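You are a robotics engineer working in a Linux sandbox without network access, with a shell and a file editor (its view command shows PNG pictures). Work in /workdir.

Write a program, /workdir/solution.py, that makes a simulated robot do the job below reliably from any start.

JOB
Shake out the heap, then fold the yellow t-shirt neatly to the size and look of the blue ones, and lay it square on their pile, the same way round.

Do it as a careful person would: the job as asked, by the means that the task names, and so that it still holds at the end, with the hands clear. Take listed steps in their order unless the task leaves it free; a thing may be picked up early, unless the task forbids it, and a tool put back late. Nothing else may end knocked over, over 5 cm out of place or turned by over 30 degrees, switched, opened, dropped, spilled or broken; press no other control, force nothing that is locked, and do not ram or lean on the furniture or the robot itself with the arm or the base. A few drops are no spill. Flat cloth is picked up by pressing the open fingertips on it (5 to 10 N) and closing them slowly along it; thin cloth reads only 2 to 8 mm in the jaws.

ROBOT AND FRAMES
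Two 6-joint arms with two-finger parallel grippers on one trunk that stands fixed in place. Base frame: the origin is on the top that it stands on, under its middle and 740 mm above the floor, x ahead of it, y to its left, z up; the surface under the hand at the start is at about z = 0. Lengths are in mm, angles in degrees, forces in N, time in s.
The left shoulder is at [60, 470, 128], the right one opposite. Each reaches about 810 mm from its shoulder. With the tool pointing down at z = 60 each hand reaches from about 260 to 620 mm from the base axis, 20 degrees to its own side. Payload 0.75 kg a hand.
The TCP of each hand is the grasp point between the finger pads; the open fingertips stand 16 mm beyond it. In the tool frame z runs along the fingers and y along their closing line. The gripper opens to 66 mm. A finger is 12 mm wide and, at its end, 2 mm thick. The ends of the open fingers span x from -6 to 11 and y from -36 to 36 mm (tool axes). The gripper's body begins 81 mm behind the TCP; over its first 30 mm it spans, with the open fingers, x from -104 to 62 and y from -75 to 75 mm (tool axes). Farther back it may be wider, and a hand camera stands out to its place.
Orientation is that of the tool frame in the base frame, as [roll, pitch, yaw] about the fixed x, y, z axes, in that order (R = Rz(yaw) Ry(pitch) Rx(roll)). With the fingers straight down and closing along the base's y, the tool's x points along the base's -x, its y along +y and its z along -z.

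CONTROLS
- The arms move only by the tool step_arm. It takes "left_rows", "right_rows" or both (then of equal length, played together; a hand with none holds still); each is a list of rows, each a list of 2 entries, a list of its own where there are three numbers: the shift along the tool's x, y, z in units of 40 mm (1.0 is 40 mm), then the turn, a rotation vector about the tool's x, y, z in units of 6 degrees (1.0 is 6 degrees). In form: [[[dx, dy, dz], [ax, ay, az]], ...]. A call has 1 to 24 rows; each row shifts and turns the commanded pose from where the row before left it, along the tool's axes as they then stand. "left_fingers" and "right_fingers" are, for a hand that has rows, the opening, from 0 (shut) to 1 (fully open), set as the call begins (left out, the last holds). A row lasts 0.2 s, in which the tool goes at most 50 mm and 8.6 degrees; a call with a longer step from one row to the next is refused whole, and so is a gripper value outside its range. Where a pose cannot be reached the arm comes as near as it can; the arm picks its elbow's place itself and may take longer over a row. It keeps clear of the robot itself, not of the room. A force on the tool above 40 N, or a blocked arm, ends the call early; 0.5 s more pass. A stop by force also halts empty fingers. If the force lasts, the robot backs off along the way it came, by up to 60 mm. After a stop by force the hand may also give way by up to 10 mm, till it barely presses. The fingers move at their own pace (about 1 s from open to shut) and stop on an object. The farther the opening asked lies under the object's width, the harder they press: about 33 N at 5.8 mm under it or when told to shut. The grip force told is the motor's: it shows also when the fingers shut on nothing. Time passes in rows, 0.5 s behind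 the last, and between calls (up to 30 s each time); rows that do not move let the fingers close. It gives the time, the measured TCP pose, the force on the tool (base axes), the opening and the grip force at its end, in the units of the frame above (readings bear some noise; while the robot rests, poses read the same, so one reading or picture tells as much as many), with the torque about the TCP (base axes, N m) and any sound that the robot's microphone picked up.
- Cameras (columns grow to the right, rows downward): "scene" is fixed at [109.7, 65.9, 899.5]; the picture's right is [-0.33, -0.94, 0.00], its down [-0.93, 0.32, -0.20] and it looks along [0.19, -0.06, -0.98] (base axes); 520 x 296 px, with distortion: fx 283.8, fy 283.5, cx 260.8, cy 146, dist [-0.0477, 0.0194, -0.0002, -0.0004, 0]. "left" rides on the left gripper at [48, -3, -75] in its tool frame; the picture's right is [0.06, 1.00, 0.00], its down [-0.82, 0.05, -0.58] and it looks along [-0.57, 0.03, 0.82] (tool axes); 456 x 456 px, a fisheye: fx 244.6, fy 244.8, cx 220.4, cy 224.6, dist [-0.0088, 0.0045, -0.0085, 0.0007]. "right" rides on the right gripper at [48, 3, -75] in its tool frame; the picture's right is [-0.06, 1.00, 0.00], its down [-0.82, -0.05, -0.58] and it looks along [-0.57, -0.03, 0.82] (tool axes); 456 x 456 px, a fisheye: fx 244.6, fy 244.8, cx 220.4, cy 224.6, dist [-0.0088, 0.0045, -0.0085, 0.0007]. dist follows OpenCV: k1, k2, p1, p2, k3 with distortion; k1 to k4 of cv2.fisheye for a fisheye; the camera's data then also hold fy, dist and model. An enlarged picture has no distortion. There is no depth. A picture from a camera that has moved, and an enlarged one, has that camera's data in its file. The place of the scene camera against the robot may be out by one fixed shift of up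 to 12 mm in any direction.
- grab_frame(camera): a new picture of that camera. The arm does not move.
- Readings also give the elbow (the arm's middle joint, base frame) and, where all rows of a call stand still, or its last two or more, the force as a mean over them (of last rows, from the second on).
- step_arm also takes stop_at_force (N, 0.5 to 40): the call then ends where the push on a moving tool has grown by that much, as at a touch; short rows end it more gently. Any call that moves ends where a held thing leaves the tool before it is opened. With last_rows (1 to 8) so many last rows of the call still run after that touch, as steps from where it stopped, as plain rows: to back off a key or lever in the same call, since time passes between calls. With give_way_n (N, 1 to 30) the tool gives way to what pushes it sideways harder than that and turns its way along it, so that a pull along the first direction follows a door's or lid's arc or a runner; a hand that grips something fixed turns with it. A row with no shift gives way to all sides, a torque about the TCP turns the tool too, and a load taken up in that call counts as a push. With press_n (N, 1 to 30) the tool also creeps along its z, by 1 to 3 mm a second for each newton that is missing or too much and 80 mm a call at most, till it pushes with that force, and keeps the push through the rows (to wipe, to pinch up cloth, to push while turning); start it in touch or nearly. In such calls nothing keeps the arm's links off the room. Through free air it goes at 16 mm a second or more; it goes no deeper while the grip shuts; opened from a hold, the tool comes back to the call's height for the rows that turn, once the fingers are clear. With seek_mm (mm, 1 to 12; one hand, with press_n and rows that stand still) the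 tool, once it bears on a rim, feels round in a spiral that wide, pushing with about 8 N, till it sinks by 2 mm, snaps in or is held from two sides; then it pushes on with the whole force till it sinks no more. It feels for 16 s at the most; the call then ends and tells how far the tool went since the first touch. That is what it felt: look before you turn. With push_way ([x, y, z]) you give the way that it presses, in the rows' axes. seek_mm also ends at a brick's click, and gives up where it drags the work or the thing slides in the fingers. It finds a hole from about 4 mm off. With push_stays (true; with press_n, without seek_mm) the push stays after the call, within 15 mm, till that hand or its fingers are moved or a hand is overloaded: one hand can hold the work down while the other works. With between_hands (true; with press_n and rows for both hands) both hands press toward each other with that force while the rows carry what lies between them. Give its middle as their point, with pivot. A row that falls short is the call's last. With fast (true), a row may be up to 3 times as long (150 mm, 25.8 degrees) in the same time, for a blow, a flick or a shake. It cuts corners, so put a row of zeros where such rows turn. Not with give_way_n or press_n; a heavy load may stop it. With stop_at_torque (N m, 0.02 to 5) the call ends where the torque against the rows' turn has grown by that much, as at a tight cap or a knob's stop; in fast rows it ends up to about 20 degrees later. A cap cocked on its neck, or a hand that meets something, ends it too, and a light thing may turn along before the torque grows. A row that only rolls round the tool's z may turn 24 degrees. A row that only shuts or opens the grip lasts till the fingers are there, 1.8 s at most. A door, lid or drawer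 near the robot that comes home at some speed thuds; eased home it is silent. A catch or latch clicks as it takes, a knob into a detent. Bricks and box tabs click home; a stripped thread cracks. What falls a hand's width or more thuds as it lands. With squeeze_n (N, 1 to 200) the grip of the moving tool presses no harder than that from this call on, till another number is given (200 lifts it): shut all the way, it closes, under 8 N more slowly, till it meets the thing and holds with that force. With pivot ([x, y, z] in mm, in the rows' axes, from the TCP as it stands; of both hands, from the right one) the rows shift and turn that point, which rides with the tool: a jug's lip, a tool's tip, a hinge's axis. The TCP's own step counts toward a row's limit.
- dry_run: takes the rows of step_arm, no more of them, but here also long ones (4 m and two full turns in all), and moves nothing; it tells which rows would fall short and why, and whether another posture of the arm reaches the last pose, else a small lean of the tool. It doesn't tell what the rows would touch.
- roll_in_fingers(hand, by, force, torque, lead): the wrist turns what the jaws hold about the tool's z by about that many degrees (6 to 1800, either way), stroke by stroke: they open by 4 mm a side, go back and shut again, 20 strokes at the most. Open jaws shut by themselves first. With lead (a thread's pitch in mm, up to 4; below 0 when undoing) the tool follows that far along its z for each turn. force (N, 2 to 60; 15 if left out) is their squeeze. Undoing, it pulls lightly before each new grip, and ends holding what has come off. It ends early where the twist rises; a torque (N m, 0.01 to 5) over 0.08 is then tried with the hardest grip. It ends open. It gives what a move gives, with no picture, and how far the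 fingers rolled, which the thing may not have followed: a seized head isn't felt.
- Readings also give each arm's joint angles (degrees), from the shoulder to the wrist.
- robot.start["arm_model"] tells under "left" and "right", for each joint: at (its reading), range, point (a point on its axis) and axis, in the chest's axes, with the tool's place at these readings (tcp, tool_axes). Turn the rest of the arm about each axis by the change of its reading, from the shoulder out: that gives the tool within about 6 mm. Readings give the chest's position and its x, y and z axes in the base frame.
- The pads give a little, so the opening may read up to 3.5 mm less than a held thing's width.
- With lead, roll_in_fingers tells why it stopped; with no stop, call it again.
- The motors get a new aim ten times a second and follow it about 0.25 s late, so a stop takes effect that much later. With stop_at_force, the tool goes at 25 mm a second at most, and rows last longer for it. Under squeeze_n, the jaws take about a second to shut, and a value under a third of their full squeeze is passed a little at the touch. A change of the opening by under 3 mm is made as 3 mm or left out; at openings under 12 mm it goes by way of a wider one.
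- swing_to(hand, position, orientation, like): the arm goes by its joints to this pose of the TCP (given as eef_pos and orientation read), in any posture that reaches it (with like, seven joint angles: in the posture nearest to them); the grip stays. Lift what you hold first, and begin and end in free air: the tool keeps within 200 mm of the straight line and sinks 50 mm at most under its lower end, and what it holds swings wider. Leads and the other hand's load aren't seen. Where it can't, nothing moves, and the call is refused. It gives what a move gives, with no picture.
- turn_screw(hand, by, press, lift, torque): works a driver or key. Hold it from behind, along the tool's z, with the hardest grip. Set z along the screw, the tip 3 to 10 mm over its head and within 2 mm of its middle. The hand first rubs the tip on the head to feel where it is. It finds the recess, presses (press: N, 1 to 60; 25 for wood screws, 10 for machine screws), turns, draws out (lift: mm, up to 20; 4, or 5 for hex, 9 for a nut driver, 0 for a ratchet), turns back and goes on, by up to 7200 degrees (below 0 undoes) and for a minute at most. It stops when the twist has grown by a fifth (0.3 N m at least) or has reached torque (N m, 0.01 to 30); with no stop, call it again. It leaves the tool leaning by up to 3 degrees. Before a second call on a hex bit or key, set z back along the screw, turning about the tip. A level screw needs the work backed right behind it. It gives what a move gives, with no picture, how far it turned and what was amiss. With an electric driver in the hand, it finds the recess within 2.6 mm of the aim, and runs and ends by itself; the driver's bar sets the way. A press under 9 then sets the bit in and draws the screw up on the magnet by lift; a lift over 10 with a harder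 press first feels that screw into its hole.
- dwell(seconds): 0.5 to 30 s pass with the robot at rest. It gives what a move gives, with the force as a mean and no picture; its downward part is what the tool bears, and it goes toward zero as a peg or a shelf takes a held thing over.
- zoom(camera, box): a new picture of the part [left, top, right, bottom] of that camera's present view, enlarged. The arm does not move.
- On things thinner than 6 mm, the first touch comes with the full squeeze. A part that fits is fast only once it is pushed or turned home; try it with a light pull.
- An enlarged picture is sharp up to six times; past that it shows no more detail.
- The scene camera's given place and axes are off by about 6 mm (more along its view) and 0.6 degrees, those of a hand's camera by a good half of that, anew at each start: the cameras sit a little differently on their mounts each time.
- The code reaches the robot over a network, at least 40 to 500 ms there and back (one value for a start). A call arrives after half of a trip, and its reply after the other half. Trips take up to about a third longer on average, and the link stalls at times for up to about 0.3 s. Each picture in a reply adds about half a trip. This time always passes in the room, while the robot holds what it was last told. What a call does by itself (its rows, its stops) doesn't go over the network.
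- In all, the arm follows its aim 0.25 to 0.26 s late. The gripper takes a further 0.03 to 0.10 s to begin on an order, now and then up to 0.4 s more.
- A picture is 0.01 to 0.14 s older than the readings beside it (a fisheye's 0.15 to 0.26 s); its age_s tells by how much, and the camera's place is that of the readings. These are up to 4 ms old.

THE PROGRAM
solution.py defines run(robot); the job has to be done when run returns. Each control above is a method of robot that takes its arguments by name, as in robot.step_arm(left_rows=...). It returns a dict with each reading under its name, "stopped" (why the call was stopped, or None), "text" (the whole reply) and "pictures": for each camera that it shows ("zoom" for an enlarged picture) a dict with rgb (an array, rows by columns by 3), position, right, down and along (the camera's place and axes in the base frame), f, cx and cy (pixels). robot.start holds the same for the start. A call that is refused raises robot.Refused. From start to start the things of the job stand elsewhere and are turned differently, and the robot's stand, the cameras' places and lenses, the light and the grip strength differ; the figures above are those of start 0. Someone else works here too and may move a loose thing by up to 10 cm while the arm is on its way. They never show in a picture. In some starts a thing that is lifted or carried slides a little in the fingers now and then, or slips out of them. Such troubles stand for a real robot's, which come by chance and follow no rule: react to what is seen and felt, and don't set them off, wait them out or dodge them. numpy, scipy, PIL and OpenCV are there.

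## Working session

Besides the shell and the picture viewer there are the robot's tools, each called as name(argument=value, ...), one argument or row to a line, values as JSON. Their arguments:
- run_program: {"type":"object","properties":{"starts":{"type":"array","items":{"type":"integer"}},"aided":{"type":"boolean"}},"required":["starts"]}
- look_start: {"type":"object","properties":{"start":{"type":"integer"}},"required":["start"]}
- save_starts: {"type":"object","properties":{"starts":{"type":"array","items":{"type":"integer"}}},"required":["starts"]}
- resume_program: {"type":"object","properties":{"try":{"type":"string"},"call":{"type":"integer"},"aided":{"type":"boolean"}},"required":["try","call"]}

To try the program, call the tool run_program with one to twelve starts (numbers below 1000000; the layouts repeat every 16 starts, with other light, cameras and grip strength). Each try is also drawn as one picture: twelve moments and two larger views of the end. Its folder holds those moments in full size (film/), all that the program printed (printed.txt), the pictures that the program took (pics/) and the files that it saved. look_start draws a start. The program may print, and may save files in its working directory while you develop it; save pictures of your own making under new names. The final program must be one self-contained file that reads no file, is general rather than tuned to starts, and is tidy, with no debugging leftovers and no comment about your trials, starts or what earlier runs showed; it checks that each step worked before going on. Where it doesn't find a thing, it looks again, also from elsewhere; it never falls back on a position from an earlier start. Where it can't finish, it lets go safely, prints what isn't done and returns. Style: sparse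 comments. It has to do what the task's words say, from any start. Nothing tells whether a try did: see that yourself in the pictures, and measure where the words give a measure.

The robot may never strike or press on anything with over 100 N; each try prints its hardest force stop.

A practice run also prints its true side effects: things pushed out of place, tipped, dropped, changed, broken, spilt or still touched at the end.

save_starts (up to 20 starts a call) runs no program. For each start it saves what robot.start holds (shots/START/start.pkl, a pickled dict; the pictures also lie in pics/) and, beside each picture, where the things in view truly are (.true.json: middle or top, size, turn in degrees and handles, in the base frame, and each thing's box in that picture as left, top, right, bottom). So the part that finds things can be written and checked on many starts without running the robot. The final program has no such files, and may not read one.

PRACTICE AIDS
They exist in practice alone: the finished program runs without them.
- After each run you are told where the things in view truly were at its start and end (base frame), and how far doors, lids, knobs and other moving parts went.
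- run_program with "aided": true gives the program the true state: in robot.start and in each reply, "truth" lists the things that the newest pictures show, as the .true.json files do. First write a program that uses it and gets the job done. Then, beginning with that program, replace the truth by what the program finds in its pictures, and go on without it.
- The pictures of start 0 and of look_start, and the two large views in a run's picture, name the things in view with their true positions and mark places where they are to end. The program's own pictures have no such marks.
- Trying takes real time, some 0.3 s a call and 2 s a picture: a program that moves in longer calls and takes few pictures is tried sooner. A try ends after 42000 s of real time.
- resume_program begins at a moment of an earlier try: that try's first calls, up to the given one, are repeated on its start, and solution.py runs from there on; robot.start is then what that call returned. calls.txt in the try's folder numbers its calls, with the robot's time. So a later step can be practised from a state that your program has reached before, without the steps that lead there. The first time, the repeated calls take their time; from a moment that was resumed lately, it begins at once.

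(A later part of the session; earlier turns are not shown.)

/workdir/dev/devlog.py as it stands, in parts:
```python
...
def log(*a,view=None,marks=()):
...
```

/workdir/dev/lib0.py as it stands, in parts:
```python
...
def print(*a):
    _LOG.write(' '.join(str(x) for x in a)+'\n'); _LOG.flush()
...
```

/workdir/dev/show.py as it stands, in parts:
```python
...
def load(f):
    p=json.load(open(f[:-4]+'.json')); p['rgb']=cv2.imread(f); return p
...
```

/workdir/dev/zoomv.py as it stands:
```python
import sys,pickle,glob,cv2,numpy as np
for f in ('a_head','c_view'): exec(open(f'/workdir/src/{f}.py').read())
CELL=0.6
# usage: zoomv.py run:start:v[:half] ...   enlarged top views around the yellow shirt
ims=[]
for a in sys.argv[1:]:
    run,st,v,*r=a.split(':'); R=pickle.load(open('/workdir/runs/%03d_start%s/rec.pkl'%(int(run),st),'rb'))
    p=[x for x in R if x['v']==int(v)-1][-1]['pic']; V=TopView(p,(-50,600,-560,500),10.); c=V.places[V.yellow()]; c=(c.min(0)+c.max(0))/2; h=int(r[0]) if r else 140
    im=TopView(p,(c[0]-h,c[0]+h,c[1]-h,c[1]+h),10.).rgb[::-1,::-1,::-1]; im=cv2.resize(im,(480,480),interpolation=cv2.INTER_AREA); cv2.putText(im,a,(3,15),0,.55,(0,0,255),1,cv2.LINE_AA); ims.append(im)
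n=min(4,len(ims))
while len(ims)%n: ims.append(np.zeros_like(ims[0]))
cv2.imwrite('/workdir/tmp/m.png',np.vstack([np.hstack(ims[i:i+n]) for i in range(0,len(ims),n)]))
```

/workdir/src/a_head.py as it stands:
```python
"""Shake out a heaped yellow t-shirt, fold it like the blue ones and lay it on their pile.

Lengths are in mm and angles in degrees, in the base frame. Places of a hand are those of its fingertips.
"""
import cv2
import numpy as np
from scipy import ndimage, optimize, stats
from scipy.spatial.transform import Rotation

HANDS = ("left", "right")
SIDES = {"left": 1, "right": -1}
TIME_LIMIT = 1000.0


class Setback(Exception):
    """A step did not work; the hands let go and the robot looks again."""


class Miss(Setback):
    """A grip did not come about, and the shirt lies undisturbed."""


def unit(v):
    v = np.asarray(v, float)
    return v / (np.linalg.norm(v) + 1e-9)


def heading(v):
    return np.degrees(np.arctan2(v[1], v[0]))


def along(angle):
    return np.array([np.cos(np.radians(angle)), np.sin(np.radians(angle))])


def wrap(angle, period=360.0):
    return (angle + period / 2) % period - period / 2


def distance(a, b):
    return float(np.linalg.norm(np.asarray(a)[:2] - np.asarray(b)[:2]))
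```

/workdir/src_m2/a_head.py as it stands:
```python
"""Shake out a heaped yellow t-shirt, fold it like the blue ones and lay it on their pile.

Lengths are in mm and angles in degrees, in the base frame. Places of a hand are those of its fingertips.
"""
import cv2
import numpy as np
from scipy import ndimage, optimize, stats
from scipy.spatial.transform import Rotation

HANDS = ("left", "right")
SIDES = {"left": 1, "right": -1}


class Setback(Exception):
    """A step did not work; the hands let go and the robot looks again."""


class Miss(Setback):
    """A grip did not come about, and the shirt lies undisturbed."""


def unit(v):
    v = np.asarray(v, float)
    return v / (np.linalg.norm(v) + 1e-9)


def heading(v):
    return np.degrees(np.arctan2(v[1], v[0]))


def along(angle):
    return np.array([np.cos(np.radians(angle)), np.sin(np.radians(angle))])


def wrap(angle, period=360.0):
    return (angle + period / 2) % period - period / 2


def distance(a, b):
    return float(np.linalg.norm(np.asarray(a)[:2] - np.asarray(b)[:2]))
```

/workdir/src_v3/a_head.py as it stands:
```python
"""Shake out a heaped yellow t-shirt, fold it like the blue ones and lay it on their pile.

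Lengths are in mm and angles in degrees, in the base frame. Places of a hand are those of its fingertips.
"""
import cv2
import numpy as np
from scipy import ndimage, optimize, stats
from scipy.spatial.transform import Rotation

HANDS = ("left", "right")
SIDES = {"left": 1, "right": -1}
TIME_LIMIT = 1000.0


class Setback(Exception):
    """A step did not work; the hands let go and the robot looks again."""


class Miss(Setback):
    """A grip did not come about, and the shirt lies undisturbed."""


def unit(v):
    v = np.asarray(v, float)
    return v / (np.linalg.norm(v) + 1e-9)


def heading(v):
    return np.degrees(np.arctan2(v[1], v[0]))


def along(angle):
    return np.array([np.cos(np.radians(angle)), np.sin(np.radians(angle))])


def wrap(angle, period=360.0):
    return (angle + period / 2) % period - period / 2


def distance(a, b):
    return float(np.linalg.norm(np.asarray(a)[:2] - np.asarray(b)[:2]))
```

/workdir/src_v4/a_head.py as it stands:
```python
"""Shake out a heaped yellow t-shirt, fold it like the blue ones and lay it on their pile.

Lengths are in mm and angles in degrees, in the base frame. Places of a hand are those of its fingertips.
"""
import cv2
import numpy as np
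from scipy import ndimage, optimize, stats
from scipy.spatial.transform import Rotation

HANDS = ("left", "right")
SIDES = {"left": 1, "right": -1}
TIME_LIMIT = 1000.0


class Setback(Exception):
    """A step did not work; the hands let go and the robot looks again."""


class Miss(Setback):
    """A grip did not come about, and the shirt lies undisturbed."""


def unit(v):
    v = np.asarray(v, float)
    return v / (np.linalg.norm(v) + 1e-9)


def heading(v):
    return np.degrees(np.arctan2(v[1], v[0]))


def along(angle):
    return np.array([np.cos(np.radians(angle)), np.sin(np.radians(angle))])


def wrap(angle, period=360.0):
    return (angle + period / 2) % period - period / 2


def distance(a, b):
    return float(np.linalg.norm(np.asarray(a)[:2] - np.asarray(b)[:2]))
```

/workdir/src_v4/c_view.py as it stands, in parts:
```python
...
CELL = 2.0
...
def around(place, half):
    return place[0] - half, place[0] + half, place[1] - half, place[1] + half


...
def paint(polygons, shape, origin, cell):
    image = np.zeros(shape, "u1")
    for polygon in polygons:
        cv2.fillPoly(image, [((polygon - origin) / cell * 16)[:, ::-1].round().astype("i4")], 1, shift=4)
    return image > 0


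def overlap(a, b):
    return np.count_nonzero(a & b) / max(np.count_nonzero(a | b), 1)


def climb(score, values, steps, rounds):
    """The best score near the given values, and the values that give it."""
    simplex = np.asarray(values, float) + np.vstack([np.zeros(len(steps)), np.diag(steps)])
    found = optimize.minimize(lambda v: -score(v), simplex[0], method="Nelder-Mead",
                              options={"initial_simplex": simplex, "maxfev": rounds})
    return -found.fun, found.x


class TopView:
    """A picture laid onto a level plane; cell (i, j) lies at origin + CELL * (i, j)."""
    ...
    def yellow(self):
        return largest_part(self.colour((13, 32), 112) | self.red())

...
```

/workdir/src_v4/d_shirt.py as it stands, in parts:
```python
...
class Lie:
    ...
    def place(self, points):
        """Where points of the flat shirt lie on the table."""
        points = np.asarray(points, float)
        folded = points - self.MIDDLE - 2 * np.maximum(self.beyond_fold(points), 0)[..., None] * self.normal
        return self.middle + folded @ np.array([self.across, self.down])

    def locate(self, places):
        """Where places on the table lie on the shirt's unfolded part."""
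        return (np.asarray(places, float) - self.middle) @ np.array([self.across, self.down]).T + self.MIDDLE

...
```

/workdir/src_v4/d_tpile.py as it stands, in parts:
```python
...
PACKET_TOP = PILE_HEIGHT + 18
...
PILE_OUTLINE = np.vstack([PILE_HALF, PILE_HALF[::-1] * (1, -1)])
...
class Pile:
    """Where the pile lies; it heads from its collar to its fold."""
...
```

View /workdir/tmp/m.png

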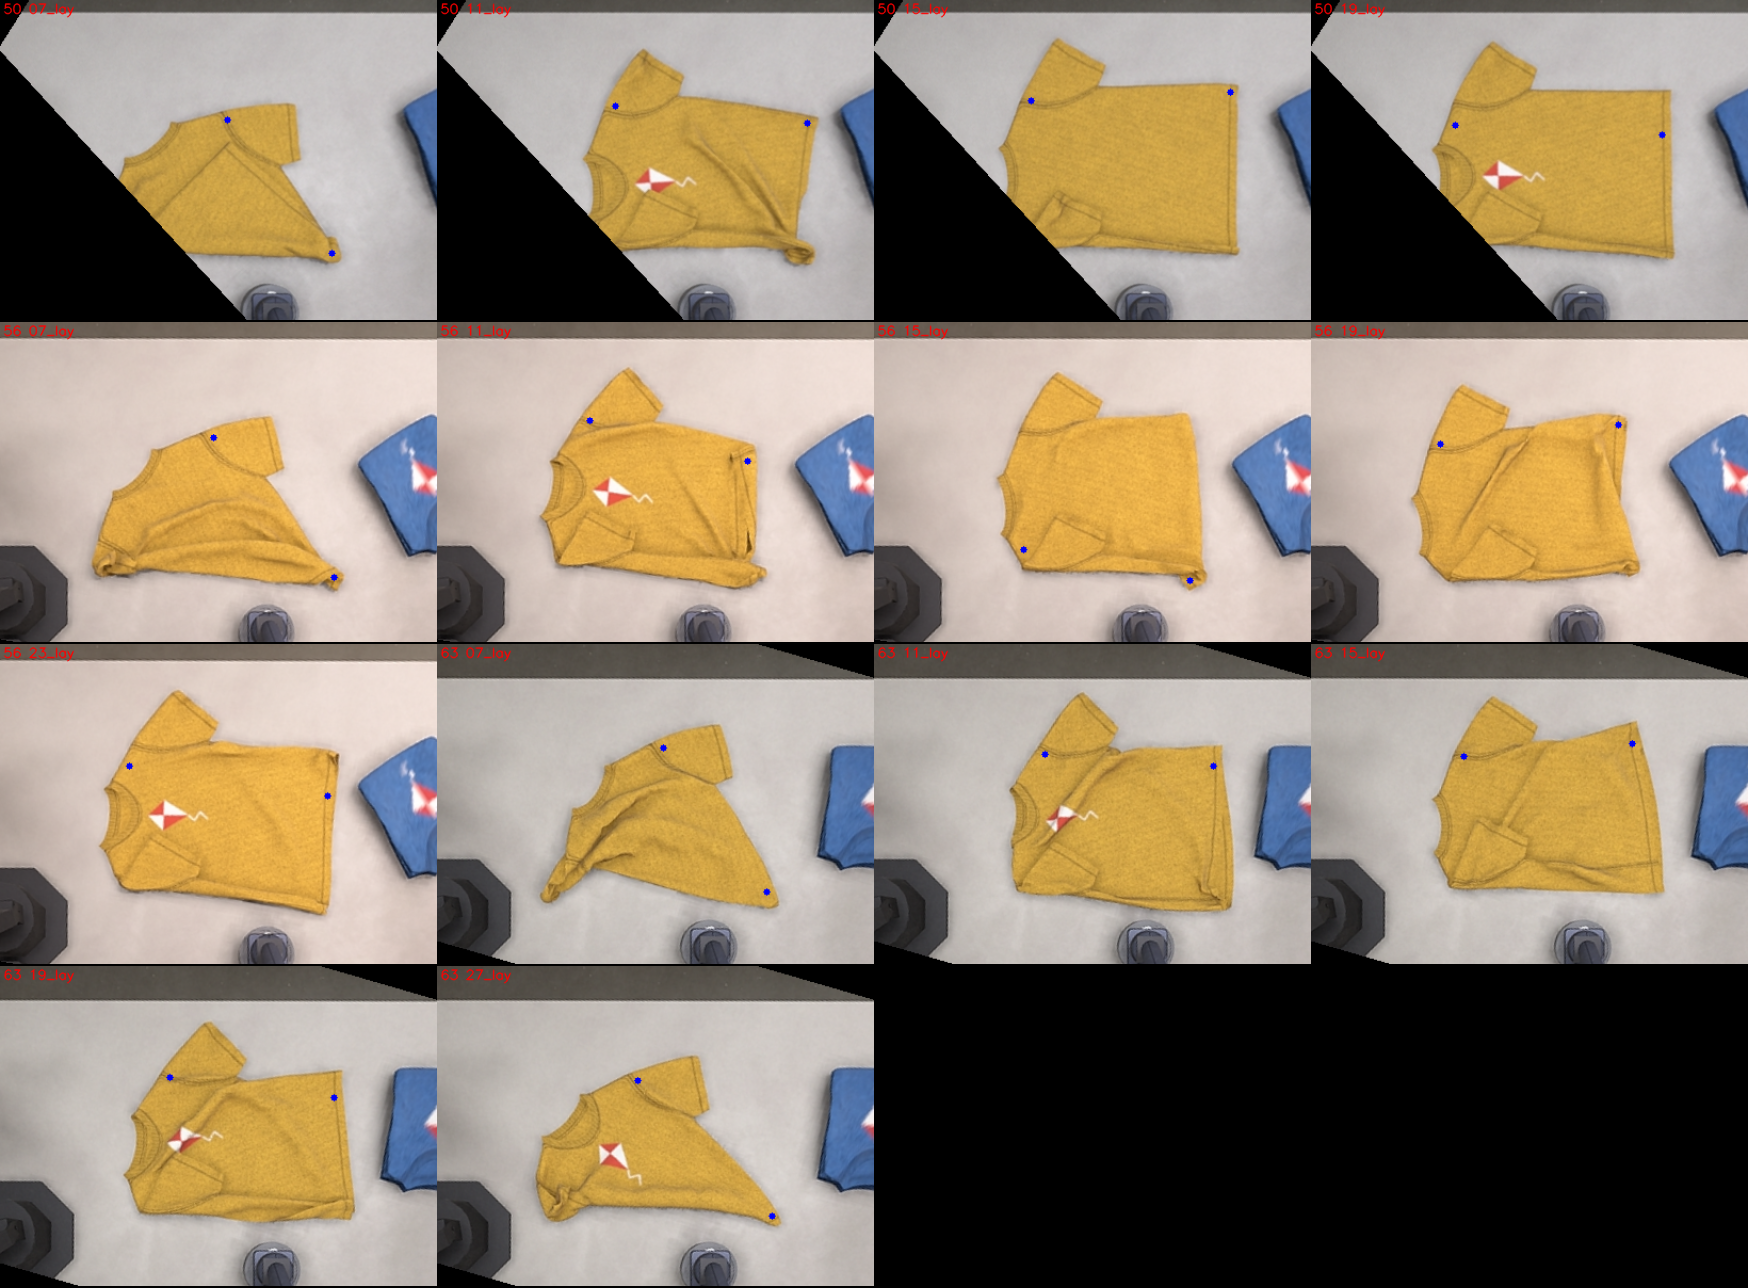

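```bash
cd /workdir; sed -n 1,400p runs/037_start63/log.txt | grep -n -A22 '<v11>' | cut -c1-260
```

```text
49:<v11> lay [372. 178.] [ 350. -137.] 316
50-  [47 t=107.3 +2] 11r  L[354 171  53] F[ 1 -1  3] w39.1 g0.1 R[ 334 -101   49] F[1 1 3] w39.4 g0.0 
51-<v12> sight left [372. 178.] [2.10193098 1.89258716] 0.994 [-14.   11.8   4.9]
52-<v13> sight right [ 350. -137.] [-6.13594295  3.78816633] 0.994 [-16.   18.1   3.9]
53-  [50 t=109.8 +11] 3r  L[355 186  29] F[ 1 -1  2] w39.1 g0.0 R[ 338 -124   23] F[3 4 1] w39.4 g0.0 
54-  [51 t=111.4 +31] 4r P L[356 186  20] F[0 0 7] w39.1 g0.2 R[ 340 -122   19] F[-1  0  8] w39.4 g0.2 
55-  [52 t=112.8 +30] 3r P L[356 186  20] F[ 0 -1 10] w39.4 g0.7 R[ 340 -122   19] F[1 2 9] w39.4 g0.0 
56-  [53 t=116.0 +75] 5r P L[358 186  19] F[-2  2  7] w6.8 g0.0 R[ 341 -123   18] F[2 0 9] w7.5 g0.0 
57-  [54 t=117.4 +35] 2r  L[357 186  19] F[-2  1  9] w3.1 g30.9 R[ 341 -123   18] F[0 0 8] w2.0 g24.0 
58-  [55 t=121.1 +63] 13r  L[470 221 424] F[ 4 -4  5] w3.1 g29.9 R[ 475 -132  426] F[ 3  3 -1] w2.0 g24.2 
59-  [56 t=124.0 +36] 9r F L[469 224 429] F[ -9   4 -10] w3.1 g30.6 R[ 472 -138  439] F[-7 -5 -8] w2.0 g23.8 
60-  [57 t=128.7 +59] 19r  L[118 222  28] F[ 2 -5  0] w3.1 g30.7 R[ 108 -132   22] F[ 0  6 -2] w2.0 g23.9 
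61-  [58 t=130.1 +17] 2r  L[117 223  28] F[ 2 -4 -2] w23.1 g0.0 R[ 107 -132   23] F[ 2  4 -1] w23.1 g0.1 
62-  [59 t=131.5 +11] 3r  L[ 88 230  71] F[ 1  0 -4] w23.1 g0.2 R[  79 -137   64] F[ 1 -1 -3] w23.1 g0.1 
63-  [60 t=134.3 +2] 10r  L[248 508 185] F[-3 -1 -3] w23.1 g0.0 R[ 256 -487  221] F[-4 -1 -2] w23.1 g0.0 
64-<v14> lie [240.  55. 271.  -3. 120.] 0.93 False False [([254.0, -301.0, 31.0], -4.0), ([244.0, -301.0, 10.0], -6.0)]
65-    truth {'own_corners': [[368, -117, 2], [160, -144, 4], [236, 193, 12], [459, 175, 6]], 'neck': [225, 262, 2], 'lies_open': 0.81, 'top_z': 24, 'corners': [[417, -101, 17], [459, 175, 6], [110, 246, 9], [103, -154, 9]]}
66-<v15> lay [369. 213.] [ 392. -104.] 318
67-  [62 t=138.4 +2] 12r  L[355 207  51] F[ 0 -2  3] w40.1 g0.1 R[380 -74  48] F[0 1 3] w40.1 g0.0 
68-<v16> sight left [369. 213.] [0. 0.] 0.994 [-16.1   9.9   4.3]
69-<v17> sight right [ 392. -104.] [0. 0.] 0.99 [-9.9 14.3  3.4]
70-  [65 t=140.9 +6] 3r  L[350 219  25] F[ 0 -1  3] w40.1 g0.1 R[380 -87  22] F[2 2 2] w40.1 g0.0 
71-  [66 t=143.1 +16] 4r P L[352 218  19] F[ 0  0 13] w39.1 g0.4 R[383 -85  19] F[ 1  2 10] w39.4 g0.0 
```

```bash
cd /workdir; cat > dev/span.py <<'E'
import sys,glob,re,numpy as np
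rows=[]
for run in sys.argv[1:]:
  for d in sorted(glob.glob('/workdir/runs/%03d_*'%int(run)),key=lambda d:int(d.split('start')[-1])):
    L=open(d+'/log.txt').read().split('\n'); cur=None; prev=None
    for l in L:
        m=re.match(r'<v(\d+)> lay .* (\d+)$',l)
        if m: cur=dict(v=m.group(1),d=int(m.group(2)),hang=None,low=None,prev=prev,shake=False); continue
        m=re.search(r'L\[([^\]]*)\] F\[([^\]]*)\] w(\S+) g\S+ R\[([^\]]*)\] F\[([^\]]*)\] w(\S+)',l)
        if m and cur is not None:
            a=[np.array(m.group(i).split(),float) for i in (1,2,4,5)]; w=(float(m.group(3)),float(m.group(6)))
            if 'r F' in l: cur['shake']=True
            if a[0][2]>380: cur['hang']=(a[0][1]-a[2][1],a[3][1]-a[1][1],w)
            elif cur['hang'] and max(w)<14: cur['low']=(a[0][1]-a[2][1],a[3][1]-a[1][1],w)
        m=re.match(r'<v(\d+)> lie \[([^\]]*)\] (\S+) (\w+) (\w+)',l)
        if m:
            prev=(m.group(4)=='True',m.group(5)=='True')
            if cur and cur['low']:
                kind='FOLD' if all(cur['prev']) else 'side'
                print(run,d.split('start')[-1],'v'+cur['v'],kind,'S' if cur['shake'] else '-','d',cur['d'],'hang',cur['hang'],'low',cur['low'],'->',m.group(3),np.array(m.group(2).split(),float).astype(int))
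            cur=None
E
python3 dev/span.py 36 37 | sed 's/np.float64//g; s/\.0)/)/g'
```

```text
36 33 v09 side S d 363 hang ((370), (-9), (2.2, 2.5)) low ((360), (11), (2.2, 2.5)) -> 0.973 [262  39 270 357 152]
36 33 v13 FOLD - d 381 hang ((366), (1), (3.1, 3.1)) low ((373), (9), (3.1, 3.1)) -> 0.971 [229  31 271 362  85]
36 33 v31 side S d 336 hang ((355), (-10), (3.1, 3.4)) low ((352), (14), (2.8, 3.1)) -> 0.918 [207  32 257  10 104]
36 33 v35 side S d 351 hang ((354), (-9), (3.1, 3.1)) low ((356), (14), (2.8, 3.1)) -> 0.955 [250  36 267  -1 150]
36 33 v39 FOLD - d 382 hang ((366), (8), (3.4, 2.5)) low ((371), (10), (3.4, 2.5)) -> 0.959 [229  32 270   3  78]
36 35 v08 side S d 366 hang ((378), (-8), (3.4, 2.3)) low ((374), (12), (3.4, 2.3)) -> 0.957 [262  71 269  -3 142]
36 35 v12 FOLD - d 387 hang ((386), (7), (3.0, 3.4)) low ((381), (9), (3.0, 3.4)) -> 0.965 [241  70 273   0  88]
36 37 v07 side - d 360 hang ((343), (1), (3.3, 2.7)) low ((345), (10), (3.3, 2.7)) -> 0.958 [258  41 271   0 138]
36 37 v11 FOLD - d 382 hang ((371), (14), (3.3, 3.6)) low ((379), (11), (3.3, 3.6)) -> 0.974 [241  30 271 362  91]
36 38 v11 side S d 340 hang ((361), (-9), (2.6, 2.9)) low ((364), (11), (2.6, 2.9)) -> 0.971 [259  38 268 356 150]
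36 38 v15 FOLD - d 373 hang ((376), (3), (3.2, 3.2)) low ((380), (11), (2.9, 3.2)) -> 0.972 [239  47 270   1  83]
36 40 v07 side - d 363 hang ((367), (5), (3.3, 2.7)) low ((355), (11), (3.3, 2.7)) -> 0.91 [245 117 262   4 130]
36 40 v11 side S d 357 hang ((358), (-9), (3.3, 3)) low ((357), (10), (3.0, 3)) -> 0.963 [238  89 266  -1 135]
36 40 v15 side - d 373 hang ((365), (9), (3.3, 3)) low ((376), (12), (3.3, 3)) -> 0.962 [235 104 268  -3 133]
36 40 v19 FOLD - d 391 hang ((381), (10), (3.0, 2.7)) low ((385), (11), (3.0, 2.4)) -> 0.967 [227  97 269   3  80]
36 41 v07 side S d 357 hang ((388), (-7), (2.2, 3.5)) low ((372), (11), (2.2, 3.5)) -> 0.955 [251  34 266  -1 130]
36 41 v11 FOLD - d 374 hang ((395), (10), (3.4, 3.4)) low ((402), (10), (3.4, 3.5)) -> 0.979 [226  31 271   2  83]
36 42 v07 side - d 353 hang ((339), (11), (2.6, 2.8)) low ((346), (12), (2.5, 2.8)) -> 0.972 [258  73 271 355 144]
36 42 v11 FOLD - d 386 hang ((368), (8), (3.4, 3.4)) low ((376), (11), (3.4, 3.4)) -> 0.969 [227  71 271   3  76]
36 43 v07 side - d 363 hang ((357), (10), (2.9, 2.4)) low ((359), (10), (2.6, 2.4)) -> 0.956 [254  40 268 361 134]
36 43 v11 FOLD - d 383 hang ((381), (3), (2.9, 3.4)) low ((385), (9), (2.9, 3.6)) -> 0.975 [225  32 269   3  80]
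36 44 v07 side S d 363 hang ((375), (-8), (3.3, 2.2)) low ((368), (9), (3.0, 2.2)) -> 0.948 [257  35 268   1 141]
36 44 v11 FOLD - d 389 hang ((391), (6), (3.0, 3.3)) low ((395), (10), (3.0, 3.3)) -> 0.965 [234  38 270   2  87]
36 45 v07 side - d 361 hang ((348), (5), (2.6, 3)) low ((357), (13), (2.6, 3)) -> 0.953 [235  60 265   0 127]
36 45 v11 FOLD - d 380 hang ((361), (5), (3.0, 3.3)) low ((368), (11), (3.0, 3.3)) -> 0.968 [238  36 269   3  86]
36 45 v37 side S d 356 hang ((354), (-9), (3.0, 4.3)) low ((354), (11), (3.0, 4.3)) -> 0.868 [150  99 122 146  32]
36 46 v07 side S d 348 hang ((380), (-9), (3.0, 3)) low ((366), (12), (2.6, 2.6)) -> 0.935 [253  44 262 363 134]
36 46 v11 side S d 361 hang ((371), (-11), (3.3, 3)) low ((366), (11), (3.3, 3)) -> 0.963 [252  32 266 359 143]
36 46 v15 side - d 371 hang ((377), (11), (3.0, 3)) low ((369), (10), (3.0, 3)) -> 0.968 [252  44 269  -2 136]
36 46 v19 FOLD - d 387 hang ((391), (6), (3.0, 3.3)) low ((398), (11), (3.0, 3)) -> 0.972 [230  35 269 362  82]
36 47 v08 side S d 365 hang ((357), (-10), (3.1, 2.9)) low ((351), (11), (3.1, 2.9)) -> 0.965 [245  61 265 360 134]
36 47 v12 FOLD - d 387 hang ((378), (2), (3.1, 3.6)) low ((382), (9), (2.9, 3.4)) -> 0.968 [238  63 273   2  89]
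37 48 v08 side S d 358 hang ((354), (-8), (3.3, 3)) low ((354), (12), (3.3, 3)) -> 0.937 [255  27 260   5 129]
37 48 v12 FOLD - d 374 hang ((377), (7), (3.3, 3.3)) low ((378), (8), (3.3, 3.3)) -> 0.972 [239  33 270   3  86]
37 49 v07 side - d 353 hang ((363), (5), (3.2, 3.2)) low ((362), (12), (3.2, 3.2)) -> 0.968 [241  48 273 355 136]
37 49 v11 FOLD - d 384 hang ((382), (0), (3.6, 3.4)) low ((385), (10), (3.6, 3.2)) -> 0.965 [231  31 269   4  79]
37 50 v07 side S d 318 hang ((348), (-7), (3.4, 2.5)) low ((346), (17), (3.4, 2.5)) -> 0.926 [231  21 265 365 115]
37 50 v11 side S d 362 hang ((361), (-9), (3.2, 3)) low ((354), (12), (3.0, 2.9)) -> 0.973 [258  40 271 356 142]
37 50 v15 side - d 374 hang ((361), (1), (3.4, 3)) low ((367), (11), (3.2, 3)) -> 0.962 [251  45 271 356 137]
37 50 v19 FOLD - d 389 hang ((378), (11), (3.4, 3.2)) low ((386), (12), (3.4, 3.2)) -> 0.969 [230  34 271   2  84]
37 51 v07 side S d 369 hang ((377), (-10), (3.2, 2)) low ((378), (11), (3.5, 2)) -> 0.954 [260  84 271 358 138]
37 51 v11 FOLD - d 388 hang ((389), (6), (3.2, 3.5)) low ((397), (12), (3.2, 3.5)) -> 0.966 [236  69 270   3  88]
37 52 v07 side S d 350 hang ((375), (-8), (3.1, 4.1)) low ((374), (11), (3.1, 4.1)) -> 0.969 [232  48 264 361 123]
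37 52 v11 FOLD - d 381 hang ((387), (4), (3.1, 3.1)) low ((392), (10), (3.1, 3.1)) -> 0.977 [221  50 272   2  76]
37 54 v07 side S d 355 hang ((373), (-7), (3.2, 4.1)) low ((361), (12), (3.2, 4)) -> 0.966 [221  41 267 358 113]
37 54 v11 FOLD - d 383 hang ((385), (7), (3.0, 3)) low ((395), (9), (2.9, 3)) -> 0.968 [228  38 269   2  78]
37 55 v11 side S d 350 hang ((352), (-6), (3.1, 2.5)) low ((349), (10), (2.8, 2.5)) -> 0.973 [242  24 267 361 138]
37 55 v15 side - d 363 hang ((358), (14), (3.1, 2.2)) low ((352), (12), (3.1, 2.2)) -> 0.965 [246  42 272  -3 130]
37 55 v19 FOLD - d 391 hang ((378), (2), (2.8, 3.1)) low ((381), (11), (2.8, 3.1)) -> 0.973 [228  33 271   2  82]
37 56 v07 side S d 346 hang ((360), (-7), (2.1, 3.9)) low ((367), (12), (2.1, 3.6)) -> 0.901 [230  91 258   4 122]
37 56 v11 side S d 305 hang ((351), (-4), (3.3, 3.9)) low ((349), (19), (3.3, 3.6)) -> 0.863 [265  45 265 101 152]
37 56 v15 side S d 318 hang ((360), (-8), (3.3, 2.4)) low ((360), (11), (3.0, 2.4)) -> 0.898 [230  95 275 357 132]
37 56 v19 side S d 335 hang ((371), (-10), (3.0, 3.3)) low ((367), (12), (3.0, 3.3)) -> 0.968 [239  90 265  -2 133]
37 56 v23 FOLD - d 377 hang ((380), (12), (3.3, 3.3)) low ((385), (11), (3.3, 3)) -> 0.969 [217  94 266   5  73]
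37 56 v27 side - d 364 hang ((367), (10), (3.0, 3)) low ((371), (11), (3.0, 2.7)) -> 0.969 [239  95 264 361 126]
37 56 v31 FOLD - d 375 hang ((382), (3), (3.3, 3.3)) low ((387), (11), (3.3, 3.3)) -> 0.973 [213  93 268   5  72]
37 58 v07 side - d 361 hang ((338), (11), (2.8, 2.9)) low ((344), (10), (2.8, 2.9)) -> 0.969 [255  54 268  -1 140]
37 58 v11 FOLD - d 385 hang ((368), (12), (3.2, 2.7)) low ((376), (11), (3.2, 2.5)) -> 0.973 [237  57 272 361  83]
37 59 v07 side - d 359 hang ((363), (11), (3.4, 2.9)) low ((373), (13), (3.1, 2.9)) -> 0.97 [247  43 270  -5 135]
37 59 v11 FOLD - d 382 hang ((383), (7), (3.1, 2.4)) low ((390), (12), (2.9, 2.4)) -> 0.971 [237  31 271   3  81]
37 61 v20 side S d 357 hang ((357), (-8), (3.0, 4.2)) low ((342), (12), (3.0, 4.2)) -> 0.969 [244  30 269  -2 122]
37 61 v24 FOLD - d 387 hang ((374), (3), (3.0, 3.8)) low ((381), (9), (3.0, 3.5)) -> 0.969 [233  36 272   2  81]
37 63 v07 side S d 331 hang ((353), (-8), (3.1, 3.7)) low ((353), (15), (3.1, 3.4)) -> 0.928 [230  35 265  -1 134]
37 63 v11 side S d 316 hang ((362), (-9), (3.1, 2)) low ((354), (11), (3.1, 2)) -> 0.93 [240  55 271  -3 120]
37 63 v15 side S d 318 hang ((362), (-9), (3.1, 2.7)) low ((360), (14), (3.1, 2.4)) -> 0.913 [219  44 263   5 109]
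37 63 v19 side S d 309 hang ((359), (-9), (3.1, 3.4)) low ((361), (12), (3.1, 3.4)) -> 0.926 [209  40 262   8 108]
37 63 v27 side S d 357 hang ((355), (-9), (3.1, 2.7)) low ((345), (11), (3.1, 2.7)) -> 0.964 [257  46 265   1 138]
37 63 v31 side - d 358 hang ((351), (7), (3.1, 2.7)) low ((352), (11), (3.1, 2.7)) -> 0.977 [258  55 268  -4 140]
```

```bash
cd /workdir; python3 dev/vs.py 37 56,61,55 'v(26|34|06|07|11|15)_lie' 360; grep -A1 -E '<v(26|34)> lie' runs/037_start56/log.txt | cut -c1-300
```

```text
(724, 1968, 3)
<v26> lie [217.  94. 266.   5.  73.] 0.969 True False [([268.0, -294.0, 31.0], 33.0), ([263.0, -299.0, 10.0], 30.0)]
    truth {'own_corners': [[338, -138, 2], [222, -107, 9], [286, 232, 14], [465, 187, 4]], 'neck': [237, 294, 2], 'lies_open': 0.71, 'top_z': 25, 'corners': [[359, -136, 10], [457, 195, 4], [144, 289, 19], [149, -111, 2]]}
--
<v34> lie [213.  93. 268.   5.  72.] 0.973 True False [([268.0, -294.0, 31.0], 33.0), ([263.0, -299.0, 10.0], 30.0)]
    truth {'own_corners': [[339, -134, 2], [231, -108, 6], [293, 228, 15], [455, 192, 3]], 'neck': [227, 293, 2], 'lies_open': 0.7, 'top_z': 23, 'corners': [[361, -131, 13], [455, 192, 3], [135, 287, 20], [152, -118, 5]]}
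```

View /workdir/tmp/m.png

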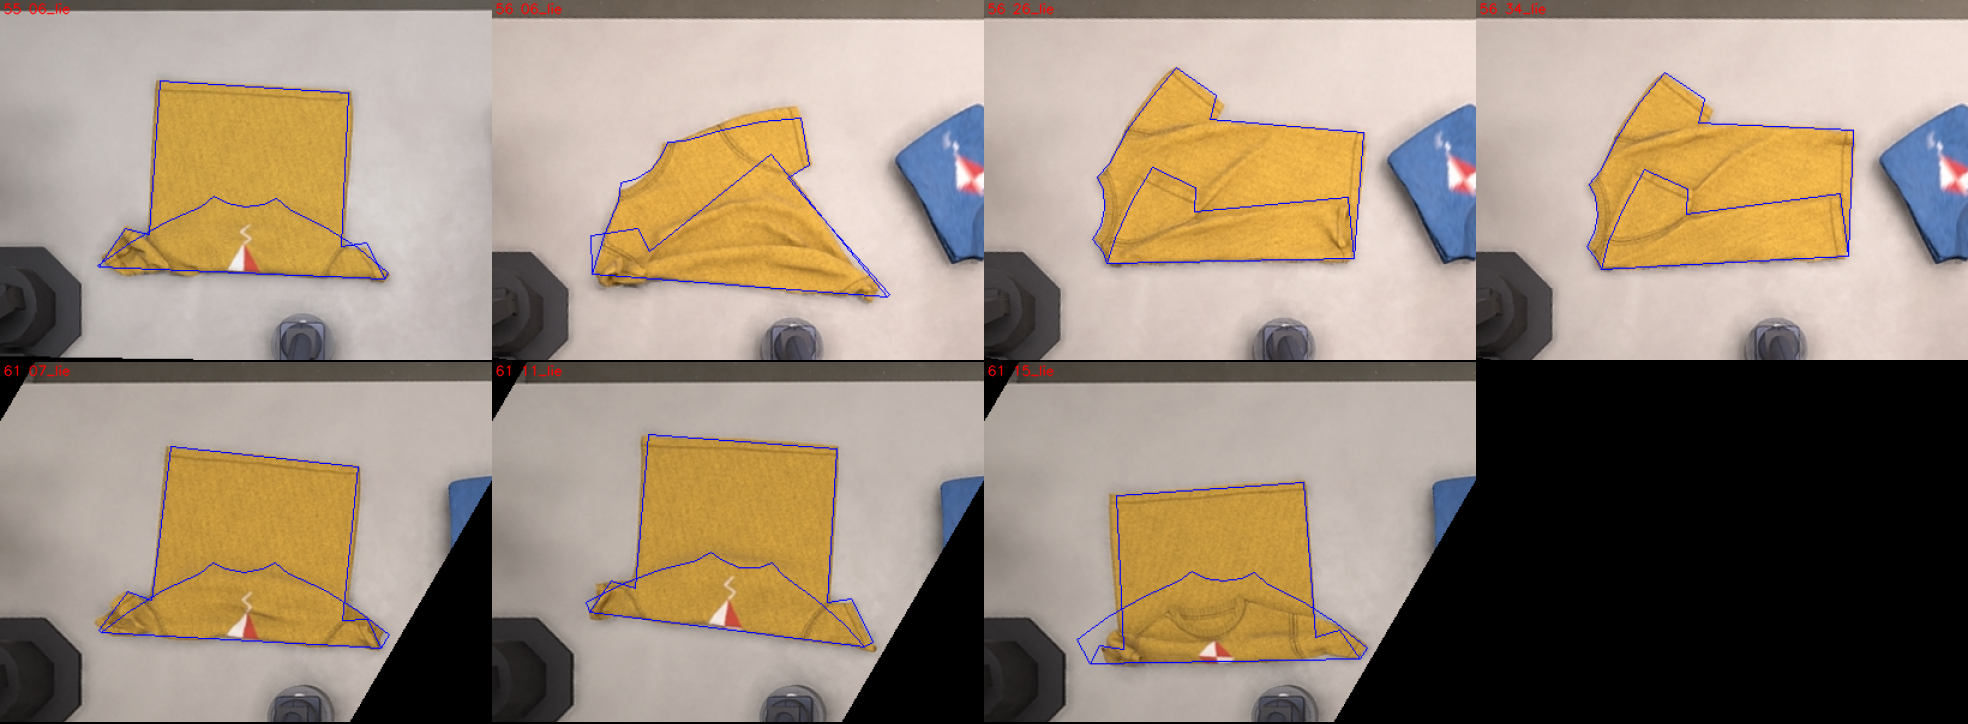

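```bash
cd /workdir; cat dev/ends.py; cat > dev/held.py <<'E'
import sys,pickle,glob,re,cv2,numpy as np,ast
for f in ('a_head','c_view','d_shirt','d_tpile'): exec(open(f'/workdir/src/{f}.py').read())
ims=[]
for run in sys.argv[1:]:
  for d in sorted(glob.glob('/workdir/runs/%03d_*'%int(run)),key=lambda d:int(d.split('start')[-1])):
    L=open(d+'/log.txt').read().split('\n'); R=pickle.load(open(d+'/rec.pkl','rb'))
    for i,l in enumerate(L):
        m=re.match(r'<v\d+> pile \[([^\]]*)\] (\S+)',l)
        if m: pile=Pile(*np.array(m.group(1).split(),float),float(m.group(2)))
        m=re.match(r'<v(\d+)> held',l)
        if not m: continue
        rec=[x for x in R if x['v']==int(m.group(1))-1][-1]
        view=TopView(rec['pic'],around(pile.middle,220),PACKET_TOP)
        known=view.seen&(pile.locate(view.places)[...,0]<15); cloth=view.yellow()&known
        def score(v): return overlap(paint([Pile(*v).place(PILE_OUTLINE)],known.shape,view.origin,CELL)&known,cloth)
        fit,v=climb(score,[*pile.middle,pile.angle],(8,8,4),150); sh=Pile(*v)
        def score2(v): return overlap(paint([pile.place(PILE_OUTLINE+v)],known.shape,view.origin,CELL)&known,cloth)
        fit2,v2=climb(score2,[0,0],(8,8),100)
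        red=pile.locate(view.places[view.red()&view.yellow()].mean(0))
        out=f"{run} {d.split('start')[-1]} fit {fit:.3f} back {pile.locate(sh.place((-90,0))).round()+(90,0)} ang {v[2]-pile.angle:.0f} | shift {v2.round()} {fit2:.3f} red {red.round()}"
        T=rec['truth']
        if T:
            b=[t for t in T if 'blue' in t['name']]; y=[t for t in T if 'yellow' in t['name']]
            if b and y:
                top=max(b,key=lambda t:t['centre'][2]); tp=Pile(*top['centre'][:2],top['yaw']-90); y=y[0]
                c=tp.locate(np.array(y['corners'])[:,:2]); back=c[np.argsort(c[:,0])[:2]].mean(0); front=c[np.argsort(c[:,0])[2:]].mean(0)
                out+=f" || true neck {tp.locate(y['neck'][:2]).round()} back {back.round()} front {front.round()} pile ang err {pile.angle-tp.angle:.0f}"
        print(out)
E
python3 dev/held.py 37
```

```text
import pickle,numpy as np,sys,glob
for f in ('a_head',): exec(open(f'/workdir/src/{f}.py').read())
for d in sorted(glob.glob('/workdir/runs/%03d_*'%int(sys.argv[1])),key=lambda d:int(d.split('start')[-1])):
    R=pickle.load(open(d+'/rec.pkl','rb')); T=R[-1]['truth']
    if not T: continue
    Y=[t for t in T if 'yellow' in t['name']]; B=sorted([t for t in T if 'blue' in t['name']],key=lambda t:-t['centre'][2])
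    if not Y or not B or Y[0]['centre'][2]<40: continue
    Y=Y[0]; B=B[0]; M=np.array([along(B['yaw']-90),along(B['yaw'])]); loc=lambda p:(np.array(p)[...,:2]-B['centre'][:2])@M.T
    C=loc(Y['corners']); C=C[np.argsort((np.degrees(np.arctan2(C[:,1],C[:,0])))%360)]
    print(d.split('start')[-1].rjust(3),'ctr',loc(Y['centre']).round().astype(int),'neck',loc(Y['neck']).round().astype(int),'FL,BL,BR,FR',C.round().astype(int).tolist(),'top',Y['top_z'],Y['centre'][2],Y['lies_open'],'hem',loc(Y['own_corners'])[:2].round().astype(int).tolist(),'slv',loc(Y['own_corners'])[2:].round().astype(int).tolist())
37 48 fit 0.957 back [-2.  1.] ang 1 | shift [-3.  2.] 0.959 red [10. -4.] || true neck [-101.   -2.] back [-93.   1.] front [80. -3.] pile ang err -1
37 49 fit 0.927 back [ 2. 23.] ang -5 | shift [-1. 19.] 0.918 red [14. 18.] || true neck [-99.  23.] back [-91.  15.] front [78.  9.] pile ang err 0
37 50 fit 0.931 back [3. 7.] ang -1 | shift [3. 7.] 0.931 red [13.  2.] || true neck [-95.   5.] back [-90.   5.] front [77.  2.] pile ang err -2
37 51 fit 0.883 back [-13.  -6.] ang 3 | shift [-13.  -3.] 0.884 red [ 1. -9.] || true neck [-109.  -16.] back [-100.  -10.] front [74. -8.] pile ang err -1
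37 52 fit 0.942 back [-15.  -4.] ang 5 | shift [-15.  -0.] 0.932 red [0. 3.] || true neck [-113.  -10.] back [-106.  -10.] front [82.  5.] pile ang err 0
37 54 fit 0.911 back [-12. -18.] ang 7 | shift [-12. -14.] 0.902 red [-13. -15.] || true neck [-112.  -27.] back [-106.  -30.] front [75. -8.] pile ang err 0
37 55 fit 0.924 back [ 0. 25.] ang -6 | shift [ 1. 17.] 0.904 red [18. 26.] || true neck [-94.  33.] back [-76.  -6.] front [80. 19.] pile ang err 1
37 58 fit 0.918 back [ -7. -21.] ang 7 | shift [-12. -12.] 0.906 red [-0.  0.] || true neck [-105.  -25.] back [-96. -26.] front [78.  6.] pile ang err 2
37 59 fit 0.939 back [3. 9.] ang -2 | shift [3. 6.] 0.938 red [15.  8.] || true neck [-95.   7.] back [-88.  -1.] front [80.  6.] pile ang err -1
37 61 fit 0.963 back [ -7. -13.] ang 2 | shift [ -6. -13.] 0.973 red [10. -1.] || true neck [-104.  -10.] back [-100.  -14.] front [77. -3.] pile ang err 0
```

```bash
cd /workdir; python3 dev/hem.py 37 | cut -c1-250; grep -A16 -E '<v25> strip' runs/037_start55/log.txt | cut -c1-280;  grep -A9 -E '<v17> strip' runs/037_start49/log.txt | cut -c1-280; python3 dev/zoomv.py 37:55:25:235 37:55:27:235 37:55:29:235 37:55:30:150 37:49:17:235 37:49:19:235 37:58:17:235 37:48:18:235
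```

```text
37  48 strip top 38 | half top 47 hem [[-11, 1], [0, -5]] | laid top 37 hem [[4, -31], [21, 22]] | hang top 284 neck [147, -221, 62] hem [[27, -6, 6], [37, 33, 9]] L[ 164 -144  264] R[ 174 -261  274]
37  49 strip top 50 | half top 48 hem [[-15, 18], [-6, 1]] | laid top 37 hem [[11, -99], [8, 19]] | hang top 291 neck [145, -227, 79] hem [[79, -66, -6], [27, 24, 1]] L[ 157 -162  278] R[ 200 -292  283]
37  50 strip top 32 | half top 43 hem [[-14, -10], [-11, 25]] | laid top 37 hem [[9, -25], [1, 9]] | hang top 283 neck [117, -175, 71] hem [[48, -13, 0], [42, 14, -5]] L[ 134 -115  278] R[ 143 -227  280]
37  51 strip top 50 | half top 56 hem [[-15, -12], [-1, 9]] | laid top 35 hem [[3, -46], [14, 32]] | hang top 284 neck [158, -234, 67] hem [[32, -32, -6], [28, 36, 4]] L[ 158 -140  275] R[ 186 -290  276]
37  52 strip top 31 | half top 48 hem [[0, 10], [18, 9]] | laid top 38 hem [[30, -18], [34, 16]] | hang top 299 neck [121, -192, 70] hem [[42, -10, 21], [40, 10, 30]] L[ 146 -122  285] R[ 153 -252  287]
37  54 strip top 30 | half top 50 hem [[-3, -4], [10, 9]] | laid top 38 hem [[18, -30], [32, 30]] | hang top 289 neck [154, -275, 68] hem [[53, 5, 13], [53, 47, 12]] L[ 155 -185  269] R[ 193 -294  279]
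37  55 strip top 53 | half top 56 hem [[92, 41], [-15, 10]] | laid top 47 hem [[60, -115], [23, -6]] | hang top 298 neck [117, -150, 85] hem [[39, -107, 22], [34, 13, 1]] L[137 -97 283] R[ 149 -224  283]
37  58 strip top 35 | half top 44 hem [[-18, 3], [6, 5]] | laid top 44 hem [[10, -65], [18, 10]] | hang top 282 neck [107, -179, 62] hem [[41, -52, 2], [26, 10, 20]] L[ 122 -103  276] R[ 135 -222  274]
37  59 strip top 34 | half top 48 hem [[-19, 8], [1, 8]] | laid top 36 hem [[6, -48], [13, 22]] | hang top 285 neck [169, -217, 65] hem [[43, -39, -7], [32, 21, 17]] L[ 172 -156  270] R[ 204 -281  273]
37  61 strip top 45 | half top 54 hem [[-25, 4], [-3, 11]] | laid top 38 hem [[-7, -45], [5, 13]] | hang top 292 neck [116, -192, 76] hem [[38, -27, -9], [33, 21, 3]] L[ 129 -112  280] R[ 133 -217  285]
<v25> strip 438 [178, 161, 147] 6.2 -1
    truth {'own_corners': [[236, -171, 18], [220, -160, 13], [285, 170, 14], [177, 152, 20]], 'neck': [225, 247, 2], 'lies_open': 0.46, 'top_z': 53, 'corners': [[301, -174, 13], [309, 238, 6], [136, 235, 20], [157, -171, 7]]}
  [112 t=221.8 +3] 20r  R[ 205 -153   57] F[1 2 2] w52.9 g0.1 
<v26> sight right [ 237. -173.] [-4.10410522  5.92927655] 0.999 [-7.  24.1  1.5]
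  [114 t=223.4 +4] 4r  R[ 230 -158   28] F[-2 -2  2] w52.9 g0.1 
  [115 t=224.8 +10] 4r P R[ 231 -156   23] F[-4 -6 14] w53.2 g0.4 
  [116 t=226.5 +18] 5r P R[ 232 -133   24] F[-2 -6  3] w3.6 g33.1 
SETBACK the right hand has not got all the cloth
  [117 t=228.8 +46] 2r  L[257 514 184] F[ 1 -1  0] w39.8 g0.2 R[ 233 -132   24] F[ 0 -2  1] w39.5 g0.1 
  [118 t=233.3 +17] 19r  R[ 265 -475  220] F[-2  1 -3] w39.5 g0.0 
<v27> strip 432 [178, 162, 147] 4.5 -1
    truth {'own_corners': [[250, -155, 25], [231, -155, 16], [285, 170, 14], [177, 152, 20]], 'neck': [225, 247, 2], 'lies_open': 0.45, 'top_z': 53, 'corners': [[298, -167, 10], [309, 238, 6], [136, 235, 20], [166, -173, 12]]}
  [120 t=238.2 +3] 20r  R[ 208 -141   56] F[0 0 2] w52.6 g0.0 
<v28> sight right [ 229. -158.] [6. 0.] 0.993 [-2.9 18.2  1.5]
  [122 t=239.7 +3] 3r  R[ 216 -143   30] F[0 1 3] w52.6 g0.1 
  [123 t=241.1 +26] 4r P R[ 218 -141   23] F[-2 -2  9] w52.9 g0.6 
  [124 t=242.7 +30] 5r P R[ 217 -122   22] F[-2 -6  3] w4.2 g33.0 
<v17> strip 438 [190, 168, 152] 4.1 2
    truth {'own_corners': [[244, -192, 20], [219, -174, 18], [296, 166, 11], [201, 136, 19]], 'neck': [239, 227, 2], 'lies_open': 0.48, 'top_z': 50, 'corners': [[307, -196, 13], [333, 213, 8], [148, 224, 6], [165, -190, 3]]}
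  [68 t=148.6 +3] 20r  R[ 210 -176   59] F[-1  1  2] w53.2 g0.0 
<v18> sight right [ 245. -173.] [-3.99756331 -0.13959799] 0.996 [-10.   -2.2   3.9]
  [70 t=151.0 +6] 4r  R[ 236 -180   32] F[-1  0  2] w53.2 g0.0 
  [71 t=152.5 +17] 4r P R[ 238 -177   25] F[-1 -3  9] w53.4 g0.5 
  [72 t=154.3 +23] 5r P R[ 239 -156   24] F[-3 -6  5] w4.1 g21.3 
SETBACK the right hand has not got all the cloth
  [73 t=156.4 +26] 2r  L[259 497 184] F[1 0 1] w39.4 g0.0 R[ 239 -151   24] F[-2 -2  4] w39.4 g0.1 
  [74 t=161.1 +14] 19r  R[ 260 -495  223] F[-4  1 -5] w40.0 g0.1 
```

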